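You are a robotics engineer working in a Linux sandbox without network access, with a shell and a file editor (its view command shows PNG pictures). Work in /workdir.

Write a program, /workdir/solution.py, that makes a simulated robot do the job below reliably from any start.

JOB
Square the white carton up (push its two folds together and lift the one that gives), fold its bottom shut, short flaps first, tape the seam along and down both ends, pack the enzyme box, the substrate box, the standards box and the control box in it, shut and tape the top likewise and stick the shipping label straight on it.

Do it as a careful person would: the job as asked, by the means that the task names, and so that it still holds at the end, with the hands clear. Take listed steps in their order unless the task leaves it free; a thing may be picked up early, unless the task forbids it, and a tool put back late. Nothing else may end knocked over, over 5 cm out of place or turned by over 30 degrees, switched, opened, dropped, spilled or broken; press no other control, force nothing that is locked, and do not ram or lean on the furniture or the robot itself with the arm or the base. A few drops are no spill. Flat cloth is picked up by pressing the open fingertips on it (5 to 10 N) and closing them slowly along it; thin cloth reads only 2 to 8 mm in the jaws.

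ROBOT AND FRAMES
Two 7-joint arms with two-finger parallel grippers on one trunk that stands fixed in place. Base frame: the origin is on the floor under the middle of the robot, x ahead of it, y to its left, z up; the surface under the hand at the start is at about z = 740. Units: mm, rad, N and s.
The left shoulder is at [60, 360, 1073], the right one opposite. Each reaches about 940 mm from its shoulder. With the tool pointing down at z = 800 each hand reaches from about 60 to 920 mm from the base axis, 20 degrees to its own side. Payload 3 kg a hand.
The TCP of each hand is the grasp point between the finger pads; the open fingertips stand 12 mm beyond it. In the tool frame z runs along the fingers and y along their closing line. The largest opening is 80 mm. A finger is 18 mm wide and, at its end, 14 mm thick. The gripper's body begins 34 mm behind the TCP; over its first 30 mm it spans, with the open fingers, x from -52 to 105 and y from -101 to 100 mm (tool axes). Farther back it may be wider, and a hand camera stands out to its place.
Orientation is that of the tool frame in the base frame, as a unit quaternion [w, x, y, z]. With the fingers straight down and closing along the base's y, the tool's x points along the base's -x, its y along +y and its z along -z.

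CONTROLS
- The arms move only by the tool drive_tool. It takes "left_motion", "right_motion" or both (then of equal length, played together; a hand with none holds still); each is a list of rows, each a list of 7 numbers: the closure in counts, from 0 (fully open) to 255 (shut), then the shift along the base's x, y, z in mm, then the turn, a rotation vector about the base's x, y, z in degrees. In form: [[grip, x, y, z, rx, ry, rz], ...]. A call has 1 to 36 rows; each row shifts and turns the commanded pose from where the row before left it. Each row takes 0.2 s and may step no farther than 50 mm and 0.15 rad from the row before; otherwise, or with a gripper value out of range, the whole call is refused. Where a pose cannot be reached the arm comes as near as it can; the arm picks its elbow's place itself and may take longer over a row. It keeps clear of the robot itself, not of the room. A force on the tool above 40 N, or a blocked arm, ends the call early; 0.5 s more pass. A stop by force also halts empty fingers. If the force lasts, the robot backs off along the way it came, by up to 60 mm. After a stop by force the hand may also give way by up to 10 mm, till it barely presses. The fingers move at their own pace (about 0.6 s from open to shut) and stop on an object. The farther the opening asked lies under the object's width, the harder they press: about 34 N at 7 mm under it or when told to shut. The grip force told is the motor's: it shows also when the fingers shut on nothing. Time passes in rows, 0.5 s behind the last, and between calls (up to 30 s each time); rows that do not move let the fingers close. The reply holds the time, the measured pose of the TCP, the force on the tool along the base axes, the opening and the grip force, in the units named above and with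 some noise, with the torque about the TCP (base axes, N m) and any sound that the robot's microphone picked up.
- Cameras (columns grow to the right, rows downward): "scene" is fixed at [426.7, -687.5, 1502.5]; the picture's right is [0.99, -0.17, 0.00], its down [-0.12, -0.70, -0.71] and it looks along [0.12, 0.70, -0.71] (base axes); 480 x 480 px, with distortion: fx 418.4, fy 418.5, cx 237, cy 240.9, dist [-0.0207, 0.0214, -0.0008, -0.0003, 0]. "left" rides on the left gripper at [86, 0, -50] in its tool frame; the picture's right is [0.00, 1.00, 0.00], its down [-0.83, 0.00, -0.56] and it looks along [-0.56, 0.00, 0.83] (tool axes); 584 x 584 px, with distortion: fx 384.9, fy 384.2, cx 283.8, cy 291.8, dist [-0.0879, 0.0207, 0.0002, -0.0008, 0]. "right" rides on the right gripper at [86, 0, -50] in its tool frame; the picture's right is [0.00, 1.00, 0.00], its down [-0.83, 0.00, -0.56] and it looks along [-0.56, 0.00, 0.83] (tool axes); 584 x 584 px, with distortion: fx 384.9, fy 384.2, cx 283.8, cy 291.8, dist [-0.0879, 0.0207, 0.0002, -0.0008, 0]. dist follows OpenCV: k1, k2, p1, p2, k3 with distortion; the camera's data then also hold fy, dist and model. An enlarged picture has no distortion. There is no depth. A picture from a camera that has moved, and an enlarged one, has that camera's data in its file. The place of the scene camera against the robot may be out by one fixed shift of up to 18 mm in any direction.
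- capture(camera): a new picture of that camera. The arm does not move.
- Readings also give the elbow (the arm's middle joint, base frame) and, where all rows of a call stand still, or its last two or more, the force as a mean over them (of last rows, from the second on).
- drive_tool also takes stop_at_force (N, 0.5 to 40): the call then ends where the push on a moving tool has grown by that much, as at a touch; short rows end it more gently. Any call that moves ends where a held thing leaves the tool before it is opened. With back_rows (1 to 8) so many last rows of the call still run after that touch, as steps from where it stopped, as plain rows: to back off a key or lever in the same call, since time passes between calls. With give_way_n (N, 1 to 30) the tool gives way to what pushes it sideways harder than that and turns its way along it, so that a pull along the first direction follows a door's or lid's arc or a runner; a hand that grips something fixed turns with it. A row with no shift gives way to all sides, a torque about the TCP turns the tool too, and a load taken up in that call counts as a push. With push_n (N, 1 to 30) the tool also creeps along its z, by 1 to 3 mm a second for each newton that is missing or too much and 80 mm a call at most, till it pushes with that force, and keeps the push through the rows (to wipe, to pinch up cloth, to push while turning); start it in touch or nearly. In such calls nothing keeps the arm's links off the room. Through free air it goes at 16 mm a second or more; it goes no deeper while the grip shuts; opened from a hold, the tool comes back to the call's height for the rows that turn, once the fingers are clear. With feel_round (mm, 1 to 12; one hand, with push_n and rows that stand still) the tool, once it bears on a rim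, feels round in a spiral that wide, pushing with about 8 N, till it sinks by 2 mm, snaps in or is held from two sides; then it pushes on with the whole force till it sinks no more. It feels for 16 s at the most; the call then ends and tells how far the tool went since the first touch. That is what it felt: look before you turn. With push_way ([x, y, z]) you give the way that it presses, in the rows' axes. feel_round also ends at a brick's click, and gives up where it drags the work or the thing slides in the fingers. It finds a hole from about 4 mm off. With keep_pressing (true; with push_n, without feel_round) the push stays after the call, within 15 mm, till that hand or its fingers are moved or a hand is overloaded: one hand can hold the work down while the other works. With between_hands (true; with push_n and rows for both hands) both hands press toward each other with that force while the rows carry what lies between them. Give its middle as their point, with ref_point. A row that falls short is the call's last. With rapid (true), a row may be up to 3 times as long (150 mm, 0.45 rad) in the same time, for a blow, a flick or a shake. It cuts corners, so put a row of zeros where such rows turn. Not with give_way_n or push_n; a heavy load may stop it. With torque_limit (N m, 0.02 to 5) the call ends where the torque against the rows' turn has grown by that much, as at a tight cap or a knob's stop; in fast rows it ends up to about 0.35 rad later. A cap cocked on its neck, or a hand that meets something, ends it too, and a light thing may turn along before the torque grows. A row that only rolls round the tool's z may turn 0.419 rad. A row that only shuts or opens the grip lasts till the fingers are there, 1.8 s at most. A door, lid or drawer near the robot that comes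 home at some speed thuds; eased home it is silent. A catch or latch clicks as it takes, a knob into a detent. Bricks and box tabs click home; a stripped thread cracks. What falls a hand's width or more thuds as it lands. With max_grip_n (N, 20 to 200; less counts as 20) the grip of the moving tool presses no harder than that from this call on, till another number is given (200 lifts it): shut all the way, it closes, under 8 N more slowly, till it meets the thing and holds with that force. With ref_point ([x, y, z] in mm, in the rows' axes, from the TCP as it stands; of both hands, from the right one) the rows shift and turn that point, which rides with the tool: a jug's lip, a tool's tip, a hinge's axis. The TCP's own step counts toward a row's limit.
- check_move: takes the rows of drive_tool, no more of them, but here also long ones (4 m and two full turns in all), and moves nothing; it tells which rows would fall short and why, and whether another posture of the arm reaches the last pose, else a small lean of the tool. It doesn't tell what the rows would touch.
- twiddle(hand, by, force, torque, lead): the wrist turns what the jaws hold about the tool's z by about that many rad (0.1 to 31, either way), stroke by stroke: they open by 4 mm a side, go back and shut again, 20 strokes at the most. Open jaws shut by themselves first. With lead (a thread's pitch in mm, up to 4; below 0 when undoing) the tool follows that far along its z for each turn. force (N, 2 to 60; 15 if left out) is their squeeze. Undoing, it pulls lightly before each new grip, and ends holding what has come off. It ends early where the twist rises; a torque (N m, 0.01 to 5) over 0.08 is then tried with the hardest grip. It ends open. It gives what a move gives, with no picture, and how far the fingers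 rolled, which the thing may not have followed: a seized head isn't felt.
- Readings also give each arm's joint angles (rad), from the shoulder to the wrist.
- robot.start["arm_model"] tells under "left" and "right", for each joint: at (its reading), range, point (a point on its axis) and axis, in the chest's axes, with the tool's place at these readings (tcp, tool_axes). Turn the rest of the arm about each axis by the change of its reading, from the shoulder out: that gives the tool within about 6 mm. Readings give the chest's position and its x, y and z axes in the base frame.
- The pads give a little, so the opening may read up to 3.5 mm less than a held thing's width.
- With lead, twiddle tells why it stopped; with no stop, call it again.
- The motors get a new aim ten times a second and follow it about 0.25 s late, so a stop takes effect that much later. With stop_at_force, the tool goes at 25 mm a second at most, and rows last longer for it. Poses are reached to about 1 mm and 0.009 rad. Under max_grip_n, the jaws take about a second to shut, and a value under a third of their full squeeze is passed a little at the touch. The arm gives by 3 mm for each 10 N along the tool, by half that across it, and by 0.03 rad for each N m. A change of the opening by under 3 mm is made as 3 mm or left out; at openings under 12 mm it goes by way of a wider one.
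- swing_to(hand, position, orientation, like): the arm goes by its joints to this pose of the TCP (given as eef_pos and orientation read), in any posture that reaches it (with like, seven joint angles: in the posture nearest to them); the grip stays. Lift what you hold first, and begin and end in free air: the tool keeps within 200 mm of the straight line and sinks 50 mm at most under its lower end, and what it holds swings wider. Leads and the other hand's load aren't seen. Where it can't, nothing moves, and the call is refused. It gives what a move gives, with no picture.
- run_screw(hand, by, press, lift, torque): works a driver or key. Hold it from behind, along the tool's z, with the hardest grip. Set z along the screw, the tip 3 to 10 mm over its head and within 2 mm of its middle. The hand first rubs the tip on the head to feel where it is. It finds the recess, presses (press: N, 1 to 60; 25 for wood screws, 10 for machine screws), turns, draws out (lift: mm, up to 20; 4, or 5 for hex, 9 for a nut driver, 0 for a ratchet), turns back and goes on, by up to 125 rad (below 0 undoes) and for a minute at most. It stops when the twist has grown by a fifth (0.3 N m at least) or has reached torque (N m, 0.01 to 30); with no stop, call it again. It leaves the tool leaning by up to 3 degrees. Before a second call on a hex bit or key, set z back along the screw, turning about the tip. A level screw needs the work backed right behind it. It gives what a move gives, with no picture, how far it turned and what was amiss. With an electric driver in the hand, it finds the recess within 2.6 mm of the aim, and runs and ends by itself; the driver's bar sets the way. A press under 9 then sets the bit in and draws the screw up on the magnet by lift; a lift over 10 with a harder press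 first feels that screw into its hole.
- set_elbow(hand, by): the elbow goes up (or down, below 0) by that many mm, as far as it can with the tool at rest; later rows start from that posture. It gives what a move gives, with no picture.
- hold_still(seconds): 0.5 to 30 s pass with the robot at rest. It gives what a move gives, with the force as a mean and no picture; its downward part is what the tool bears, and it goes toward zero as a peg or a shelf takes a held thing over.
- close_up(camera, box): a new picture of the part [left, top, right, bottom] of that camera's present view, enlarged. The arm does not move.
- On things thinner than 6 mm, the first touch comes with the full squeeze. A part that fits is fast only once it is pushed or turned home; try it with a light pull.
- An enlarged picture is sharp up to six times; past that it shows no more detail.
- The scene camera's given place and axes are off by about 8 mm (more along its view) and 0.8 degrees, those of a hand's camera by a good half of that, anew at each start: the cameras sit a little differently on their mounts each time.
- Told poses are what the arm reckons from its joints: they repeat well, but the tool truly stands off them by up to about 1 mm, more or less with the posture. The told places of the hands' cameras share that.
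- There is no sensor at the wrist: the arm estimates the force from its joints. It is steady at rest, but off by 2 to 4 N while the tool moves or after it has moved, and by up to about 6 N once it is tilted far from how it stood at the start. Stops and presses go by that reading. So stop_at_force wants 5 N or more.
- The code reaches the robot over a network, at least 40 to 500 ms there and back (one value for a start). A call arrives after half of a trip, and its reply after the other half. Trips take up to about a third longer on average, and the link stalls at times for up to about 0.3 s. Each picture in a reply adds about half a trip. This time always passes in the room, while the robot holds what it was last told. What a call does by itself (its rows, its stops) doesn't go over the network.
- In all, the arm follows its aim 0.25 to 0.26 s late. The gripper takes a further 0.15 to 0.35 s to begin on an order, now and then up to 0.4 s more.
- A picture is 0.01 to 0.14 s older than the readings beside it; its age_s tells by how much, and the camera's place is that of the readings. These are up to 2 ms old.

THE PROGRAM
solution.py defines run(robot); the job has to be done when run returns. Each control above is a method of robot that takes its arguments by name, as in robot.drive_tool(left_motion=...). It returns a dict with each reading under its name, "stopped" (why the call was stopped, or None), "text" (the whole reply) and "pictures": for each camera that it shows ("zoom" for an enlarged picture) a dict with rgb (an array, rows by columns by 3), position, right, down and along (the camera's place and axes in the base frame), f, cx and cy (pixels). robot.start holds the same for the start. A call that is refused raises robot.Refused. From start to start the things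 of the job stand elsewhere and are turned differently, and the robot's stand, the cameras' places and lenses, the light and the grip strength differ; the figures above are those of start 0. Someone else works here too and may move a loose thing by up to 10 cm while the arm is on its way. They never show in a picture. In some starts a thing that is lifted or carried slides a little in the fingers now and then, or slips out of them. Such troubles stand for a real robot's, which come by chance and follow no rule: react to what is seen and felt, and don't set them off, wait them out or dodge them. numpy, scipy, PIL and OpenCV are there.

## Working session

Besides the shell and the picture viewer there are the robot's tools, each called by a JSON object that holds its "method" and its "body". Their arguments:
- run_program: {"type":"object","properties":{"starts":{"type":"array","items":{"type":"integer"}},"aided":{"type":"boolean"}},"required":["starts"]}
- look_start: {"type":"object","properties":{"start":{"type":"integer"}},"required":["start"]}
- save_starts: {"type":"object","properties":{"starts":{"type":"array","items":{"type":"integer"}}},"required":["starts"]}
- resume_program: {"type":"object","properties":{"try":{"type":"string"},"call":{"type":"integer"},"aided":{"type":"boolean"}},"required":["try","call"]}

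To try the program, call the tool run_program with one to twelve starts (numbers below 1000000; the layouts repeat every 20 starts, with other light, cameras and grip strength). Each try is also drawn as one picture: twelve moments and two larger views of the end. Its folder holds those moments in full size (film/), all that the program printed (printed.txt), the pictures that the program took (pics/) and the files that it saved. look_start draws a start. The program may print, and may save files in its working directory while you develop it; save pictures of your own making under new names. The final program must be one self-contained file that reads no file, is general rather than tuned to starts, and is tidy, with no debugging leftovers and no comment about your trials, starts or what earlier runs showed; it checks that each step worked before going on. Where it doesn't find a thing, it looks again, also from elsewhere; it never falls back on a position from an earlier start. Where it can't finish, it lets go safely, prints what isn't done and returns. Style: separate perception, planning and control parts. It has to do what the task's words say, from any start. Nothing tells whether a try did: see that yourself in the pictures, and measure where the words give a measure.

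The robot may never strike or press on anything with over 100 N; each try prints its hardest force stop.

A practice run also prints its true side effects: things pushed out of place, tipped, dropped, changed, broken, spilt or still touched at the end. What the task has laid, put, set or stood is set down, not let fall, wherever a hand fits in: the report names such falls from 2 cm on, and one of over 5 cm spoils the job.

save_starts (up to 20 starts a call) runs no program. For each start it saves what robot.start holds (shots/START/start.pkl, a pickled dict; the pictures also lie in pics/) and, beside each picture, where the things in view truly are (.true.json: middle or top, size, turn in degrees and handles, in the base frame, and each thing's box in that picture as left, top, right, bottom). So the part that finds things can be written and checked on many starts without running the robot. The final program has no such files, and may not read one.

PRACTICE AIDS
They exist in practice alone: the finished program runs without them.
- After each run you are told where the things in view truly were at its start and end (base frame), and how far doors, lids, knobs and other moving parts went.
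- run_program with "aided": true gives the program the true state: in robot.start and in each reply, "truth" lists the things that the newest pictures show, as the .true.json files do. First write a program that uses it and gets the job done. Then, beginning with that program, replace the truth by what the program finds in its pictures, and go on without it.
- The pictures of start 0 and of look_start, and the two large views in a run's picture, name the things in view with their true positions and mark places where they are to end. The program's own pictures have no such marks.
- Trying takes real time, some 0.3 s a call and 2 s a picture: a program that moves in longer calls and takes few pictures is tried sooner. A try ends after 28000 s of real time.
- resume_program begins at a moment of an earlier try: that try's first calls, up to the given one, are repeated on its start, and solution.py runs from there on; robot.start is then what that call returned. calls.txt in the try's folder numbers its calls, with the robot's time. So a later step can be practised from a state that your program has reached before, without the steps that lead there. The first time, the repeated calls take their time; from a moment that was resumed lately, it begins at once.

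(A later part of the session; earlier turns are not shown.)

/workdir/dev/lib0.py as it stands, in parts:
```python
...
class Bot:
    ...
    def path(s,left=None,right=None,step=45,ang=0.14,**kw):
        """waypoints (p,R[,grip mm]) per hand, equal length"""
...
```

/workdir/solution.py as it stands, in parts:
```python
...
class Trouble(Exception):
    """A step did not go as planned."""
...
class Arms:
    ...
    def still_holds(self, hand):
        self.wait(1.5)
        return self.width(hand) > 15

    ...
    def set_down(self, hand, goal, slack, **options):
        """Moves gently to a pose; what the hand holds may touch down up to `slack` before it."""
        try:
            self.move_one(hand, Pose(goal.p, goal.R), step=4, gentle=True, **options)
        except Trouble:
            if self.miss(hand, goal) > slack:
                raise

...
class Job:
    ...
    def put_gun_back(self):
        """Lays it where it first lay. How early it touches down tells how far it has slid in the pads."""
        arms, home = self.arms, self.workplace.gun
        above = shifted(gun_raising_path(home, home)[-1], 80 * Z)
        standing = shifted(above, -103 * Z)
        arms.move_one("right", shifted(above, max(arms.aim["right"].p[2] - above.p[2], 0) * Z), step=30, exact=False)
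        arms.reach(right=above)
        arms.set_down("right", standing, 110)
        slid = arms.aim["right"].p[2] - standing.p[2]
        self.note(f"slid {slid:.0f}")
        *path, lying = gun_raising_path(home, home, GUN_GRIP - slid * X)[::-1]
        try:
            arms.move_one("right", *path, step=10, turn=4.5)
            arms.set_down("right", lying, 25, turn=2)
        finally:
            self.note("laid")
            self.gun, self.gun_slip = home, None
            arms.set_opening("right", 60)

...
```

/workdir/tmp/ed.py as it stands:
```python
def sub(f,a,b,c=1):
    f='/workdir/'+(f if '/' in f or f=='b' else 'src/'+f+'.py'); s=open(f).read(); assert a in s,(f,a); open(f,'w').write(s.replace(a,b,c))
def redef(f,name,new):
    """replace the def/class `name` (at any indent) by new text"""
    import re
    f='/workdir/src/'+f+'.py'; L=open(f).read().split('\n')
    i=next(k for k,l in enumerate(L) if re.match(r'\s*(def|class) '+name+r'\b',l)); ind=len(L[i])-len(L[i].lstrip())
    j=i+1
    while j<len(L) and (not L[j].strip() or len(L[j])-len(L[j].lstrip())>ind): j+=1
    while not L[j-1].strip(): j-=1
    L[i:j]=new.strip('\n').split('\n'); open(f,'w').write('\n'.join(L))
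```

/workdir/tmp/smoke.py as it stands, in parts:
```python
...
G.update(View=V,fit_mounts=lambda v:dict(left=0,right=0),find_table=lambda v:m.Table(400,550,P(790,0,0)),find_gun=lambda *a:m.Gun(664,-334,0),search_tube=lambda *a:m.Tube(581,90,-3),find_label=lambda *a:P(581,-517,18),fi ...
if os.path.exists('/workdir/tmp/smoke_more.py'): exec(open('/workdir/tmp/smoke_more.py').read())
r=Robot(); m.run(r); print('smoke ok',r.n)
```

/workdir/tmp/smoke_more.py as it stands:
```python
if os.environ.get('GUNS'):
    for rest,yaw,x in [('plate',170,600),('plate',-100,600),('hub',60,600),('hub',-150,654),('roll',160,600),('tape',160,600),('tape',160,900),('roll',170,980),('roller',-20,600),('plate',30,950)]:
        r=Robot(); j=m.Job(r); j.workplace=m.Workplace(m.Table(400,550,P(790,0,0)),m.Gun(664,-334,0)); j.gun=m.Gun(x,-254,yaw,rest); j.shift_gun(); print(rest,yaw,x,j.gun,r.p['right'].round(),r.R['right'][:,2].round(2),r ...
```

```bash
cd /workdir; for s in 202 205 207 208 221 222 223 226; do echo -n "$s: "; grep -E " up -6|top [0-9-]|wall -|cut|slid|tape_cover" runs/100_start$s/log.txt | sed -E 's/ l\[.*r\[[^]]*\]/ /; s/q[-0-9.,]+//; s/^ *[0-9]+ //; s/rip[0-9]//; s/tape_cover [0-9]+//' | tr -s ' ' | paste -sd'|' ; done; sed -n '/^short2/,/^long2/p' runs/100_start202/log.txt | cut -c1-170; grep -B8 -A6 "^AGAIN tape2" runs/100_start202/log.txt | cut -c1-170; grep -B3 -A3 "^AGAIN" runs/100_start223/log.txt | cut -c1-190; grep "ready l" runs/100_start2[02]2/log.txt | cut -c1-170
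```

```text
202: up -6 2 w22.8 |top 10 w22.0 |wall -134 w22.0 |cut 41 w22.0 |slid 0 w22.0 | [1.0, 1.0, 1.0]|up -6 2 w23.0 |top 10 w22.0 |wall -132 w22.0 |cut 41 w22.0 |slid 45 w19.2 | [1.0, 1.0, 1.0]
205: up -6 10 w26.4 |top 8 w22.0 |wall -126 w22.6 |cut 41 w23.9 |slid 4 w22.0 | [1.0, 1.0, 1.0]|up -6 6 w25.1 |top 9 w22.0 |wall -125 w22.6 |cut 41 w23.2 |slid 3 w22.0 | [1.0, 1.0, 1.0]
207: up -6 2 w22.7 |top 8 w21.9 |wall -130 w21.9 |cut 41 w21.9 |slid 0 w21.9 | [1.0, 1.0, 1.0]|up -6 2 w22.7 |top 7 w21.9 |wall -128 w21.9 |cut 41 w21.9 |slid 0 w21.9 | [1.0, 1.0, 1.0]
208: up -6 6 w24.8 |top 8 w21.8 |wall -129 w22.1 |cut 41 w22.4 |slid 6 w21.8 | [1.0, 1.0, 1.0]|up -6 6 w24.4 |top 8 w21.8 |wall -130 w22.4 |cut 41 w23.8 |slid 0 w21.8 | [1.0, 1.0, 1.0]
221: up -6 2 w22.7 |top 9 w21.8 |wall -132 w21.8 |cut 35 w21.8 |slid 0 w21.8 | [1.0, 1.0, 1.0]|up -6 2 w22.8 |top 11 w21.8 |wall -131 w21.8 |cut 41 w21.8 |slid 0 w21.8 | [1.0, 1.0, 1.0]
222: up -6 2 w22.4 |top 10 w21.9 |wall -134 w21.9 |cut 41 w21.9 |slid 0 w21.9 | [1.0, 1.0, 1.0]|up -6 2 w22.7 |top 9 w21.9 |wall -133 w21.9 |cut 38 w21.9 |slid 0 w21.9 | [1.0, 1.0, 1.0]
223: up -6 2 w22.8 |top 9 w21.9 |wall -134 w21.9 |cut 41 w22.1 |slid 0 w21.9 | [1.0, 1.0, 1.0]|up -6 6 w24.2 |top 10 w21.9 |wall -135 w22.0 |cut 41 w22.3 |slid 0 w21.9 | [1.0, 1.0, 1.0]
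226: up -6 2 w23.1 |top 9 w21.8 |wall -134 w22.1 |cut 38 w22.3 |slid 0 w21.8 | [1.0, 1.0, 1.0]|up -6 2 w23.1 |top 8 w21.8 |wall -133 w21.8 |cut 41 w22.3 |slid 0 w21.8 | [1.0, 1.0, 1.0]
short2 412 912.0
  swing 414 left [0.5, 0.5, -0.4, 1.4, 0.1, 1.1, -1.5]
  swing 415 right [0.0, 0.1, 1.1, 1.9, -0.2, 1.3, -0.4]
  416 ready l[0 1 0]w79.5q-0.2,1.0,1.1,1.2,-1.1,1.4,-0.8 r[0 1 1]w80.0q2.1,0.5,-1.1,2.1,0.4,1.0,-0.8 
  419 short l[-5  1  0]w80.0q-0.4,1.5,1.4,1.3,-1.5,1.5,-0.7 r[3 0 3]w80.0q1.6,0.8,-0.8,1.8,0.7,0.9,-1.0 
  short 420 right 16 [1.61, 0.83, -0.85, 1.81, 0.64, 0.95, -1.04]
AGAIN short2 420 the right hand fell 16 mm short.
  420  l[0 0 1]w79.5q-0.5,1.4,1.4,1.5,-1.5,1.5,-0.6 r[ 1 -2  2]w80.0q1.6,0.8,-0.8,1.8,0.6,0.9,-1.0 
  short 423 left 126 [-0.46, 1.48, 1.69, 1.44, -1.57, 1.81, -0.63]
  swing 425 left [-1.7, 1.5, 2.1, 2.3, -1.1, 1.8, 0.7]
  swing 426 right [1.9, 0.4, -2.1, 2.6, 0.5, 0.9, -0.6]
  430 carton  590.0 102.6 -0.8 102.8 -42.3 -41.9 72.0 91.1 2.4  s0.76  
long2 431 967.2
  502 wall -132 l[ 3  1 10]w80.0q0.0,0.6,0.4,1.8,-0.4,0.8,0.6 r[-8 -1 -1]w22.0q-0.2,0.6,0.9,2.5,1.8,1.1,-1.3 rip1
  503 near wall l[ 4  1 10]w80.0q0.0,0.6,0.4,1.8,-0.4,0.8,0.6 r[-9 -1 -1]w22.0q-0.1,0.7,0.8,2.4,1.7,1.1,-1.4 rip2
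  heard 506 snap
  506 cut 41 l[ 2  0 11]w80.0q0.0,0.6,0.4,1.8,-0.4,0.8,0.6 r[-4 -1 -2]w22.0q-0.3,0.7,0.9,2.4,1.8,1.3,-0.6 
  STOP 513 stopped in row 15 (right hand): the held thing left the tool; the commanded pose is now th [656. 301. 911.] [ 599. -147.  986.]
  513 slid 45 l[0 0 0]w80.0q-0.3,0.4,0.5,2.0,-0.3,0.8,0.3 r[-1 -1  2]w19.2q-0.7,0.8,0.8,2.1,1.4,1.5,0.5 
  STOP 516 stopped in row 3 (right hand): the force on the tool changed by as much as was asked; the  [656. 301. 911.] [ 555. -126.  816.]
  516 laid l[0 1 0]w80.0q-0.3,0.4,0.5,2.0,-0.2,0.8,0.3 r[ 1 -2  3]w0.0q-0.1,0.6,0.5,1.9,0.0,1.0,0.5 
AGAIN tape2 517 row 3 (right hand): the force on the tool changed by as much as was asked
  517  l[-1  0  0]w80.0q-0.3,0.4,0.5,2.0,-0.2,0.8,0.3 r[3 0 1]w60.5q-0.1,0.6,0.5,1.9,0.0,1.0,0.5 
  526 carton  592.3 106.6 0.9 102.8 82.9 87.4 72.0 91.1 3.3  s0.52  {'left': -7.4}
  off 526 tape2 find_carton {'left': -7.4}
  tape_cover 529 [1.0, 1.0, 1.0]
  short 530 right 52 [0.19, 1.12, 0.64, 0.51, -0.31, 1.65, -1.74]
  535 gun  671.6 0.0 -154.6 roll 0.0  s0.00 {'plate': (0.15), 'hub': (0.18), 'roll': (0.52), 'tape': (0.23), 'roller': (0.24)} 
  22 box substrate 483.0 383.7 153.4 (80, 50, 38)  s0.80 [(0.87), (0.1), (0.12)] 
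  31 box enzyme 390.0 267.1 72.6 (70, 45, 36)  s0.93 [(1.0), (0.1), (0.34)] 
  STOP 33 stopped in row 2 (left hand): the force on the tool changed by as much as was asked; the c [391. 267. 788.] [ 480. -431. 1081.]
AGAIN park 33 row 2 (left hand): the force on the tool changed by as much as was asked
  33  l[ 0 -1  1]w65.0q0.5,0.2,-0.2,2.9,0.3,0.1,1.3 r[0 0 1]w80.0q-0.1,-0.4,-0.1,2.4,-0.0,1.1,-0.1 
  swing 38 left [0.8, -0.6, -0.9, 2.4, -0.5, 1.2, 0.2]
  42 tube  472.1 61.2 2.7 2.0  s0.80  
--
enzyme 266 678.9
  swing 269 left [0.8, -0.6, -0.8, 2.4, -0.4, 1.2, 0.2]
  swing 270 right [1.8, 0.8, -2.1, 2.4, 0.6, 1.3, -0.7]
AGAIN enzyme 269 swing_to was refused: it found no way there
  269  l[-2  2  1]w80.0q-0.1,-0.4,-0.0,2.4,-0.0,1.1,-0.2 r[ 0  0 -2]w79.5q1.8,0.8,-2.1,2.4,0.6,1.3,-0.7 
  swing 274 right [1.8, 0.8, -2.1, 2.4, 0.7, 1.3, -0.7]
  278 carton  523.3 65.3 -2.1 102.8 -43.9 -43.4 -36.2 -0.1 2.0  s0.75  
runs/100_start202/log.txt:  121 ready l[0 1 0]w79.8q-0.2,1.0,1.1,1.0,-1.0,1.5,-0.9 r[ 0  0 -1]w80.0q2.1,0.4,-1.3,1.9,0.3,1.2,-0.8 
runs/100_start202/log.txt:  416 ready l[0 1 0]w79.5q-0.2,1.0,1.1,1.2,-1.1,1.4,-0.8 r[0 1 1]w80.0q2.1,0.5,-1.1,2.1,0.4,1.0,-0.8 
runs/100_start222/log.txt:  141 ready l[-1  1  0]w79.9q-0.2,0.9,1.1,1.1,-1.0,1.5,-0.9 r[-1  0  0]w79.9q2.1,0.4,-1.3,1.9,0.3,1.2,-0.8 
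runs/100_start222/log.txt:  578 ready l[-1 -1  1]w79.9q-0.2,1.0,1.1,1.2,-1.1,1.4,-0.8 r[0 0 0]w79.7q2.1,0.5,-1.1,2.1,0.4,1.0,-0.8 
```

```bash
cd /workdir; cat > tmp/e2.py <<'E'
import sys; sys.path.insert(0,'/workdir/tmp')
from ed import *
sub('job','''        arms.set_down("right", standing, 110)
''','''        arms.set_down("right", standing, 110)
        if not arms.still_holds("right"):
            raise Trouble("the tape gun has slipped out of the fingers")
''')
E
python3 tmp/e2.py; ./b && python3 tmp/smoke.py | tail -1; ./b final; python3 tmp/lint.py; wc -l solution.py; rm -rf tmp/src_101; cp -r src tmp/src_101; cp solution.py tmp/final_101.py; sed -n 1,60p solution.py
```

```text
smoke ok 563
unused def __init__
unused def __init__
unused def __init__
unused def __init__
undefined set()
long lines []
2381 solution.py
"""Sets up a flat carton, packs four boxes in it, tapes it shut and labels it.

Parts: geometry, perception (pictures -> places), planning (places -> tool poses) and control
(arm motions and the checked steps of the job). Lengths are in mm and angles in degrees.
"""
import itertools
from collections import namedtuple
from contextlib import contextmanager, suppress
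from dataclasses import dataclass, replace
from functools import cached_property, partial

import cv2
import numpy as np
from scipy import ndimage, optimize
from scipy.spatial.transform import Rotation

# ======================================================================================
# Geometry
# ======================================================================================

X, Y, Z = np.eye(3)
CORNERS = np.array(list(itertools.product((-1.0, 1.0), repeat=3)))
HANDS = ("left", "right")
SHOULDER = {"left": np.array([60.0, 360, 1073]), "right": np.array([60.0, -360, 1073])}
CAMERA_IN_TOOL, CAMERA_TILT = np.array([86.0, 0, -50]), 34.2
TABLE_Z = 740.0
TABLE_WIDTH = 1200.0

CARD = 3.5                                  # thickness of the card
HALF_LENGTH, HALF_WIDTH = 121.75, 86.75     # carton's middle to the middle of its walls
WALL, FLAP = 101.0, 85.5
RIM_BOTTOM_UP, RIM_UPRIGHT = 187.0, 102.75  # hinges of the upper long flaps over the table
BOX_SIZES = {"enzyme": (70, 45, 36), "substrate": (80, 50, 38),
             "standards": (75, 42, 34), "control": (60, 40, 32)}
LABEL_LENGTH, LABEL_WIDTH, FEEDER_HEIGHT = 114.0, 76.0, 75.0
LABEL_OVERHANG = 24.0                       # free end that stands out over the feeder
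TAIL = 43.0                                 # how far the tape gun runs down each end wall


class Trouble(Exception):
    """A step did not go as planned."""


class NotSeen(Trouble):
    """The pictures don't show the thing."""


class Hopeless(Trouble):
    """Trying again would only do harm."""


def vec(*parts):
    return np.array(parts if len(parts) > 1 else parts[0], float)


def unit(v):
    return vec(v) / np.linalg.norm(v, axis=-1, keepdims=True)


def sin(angle):
```

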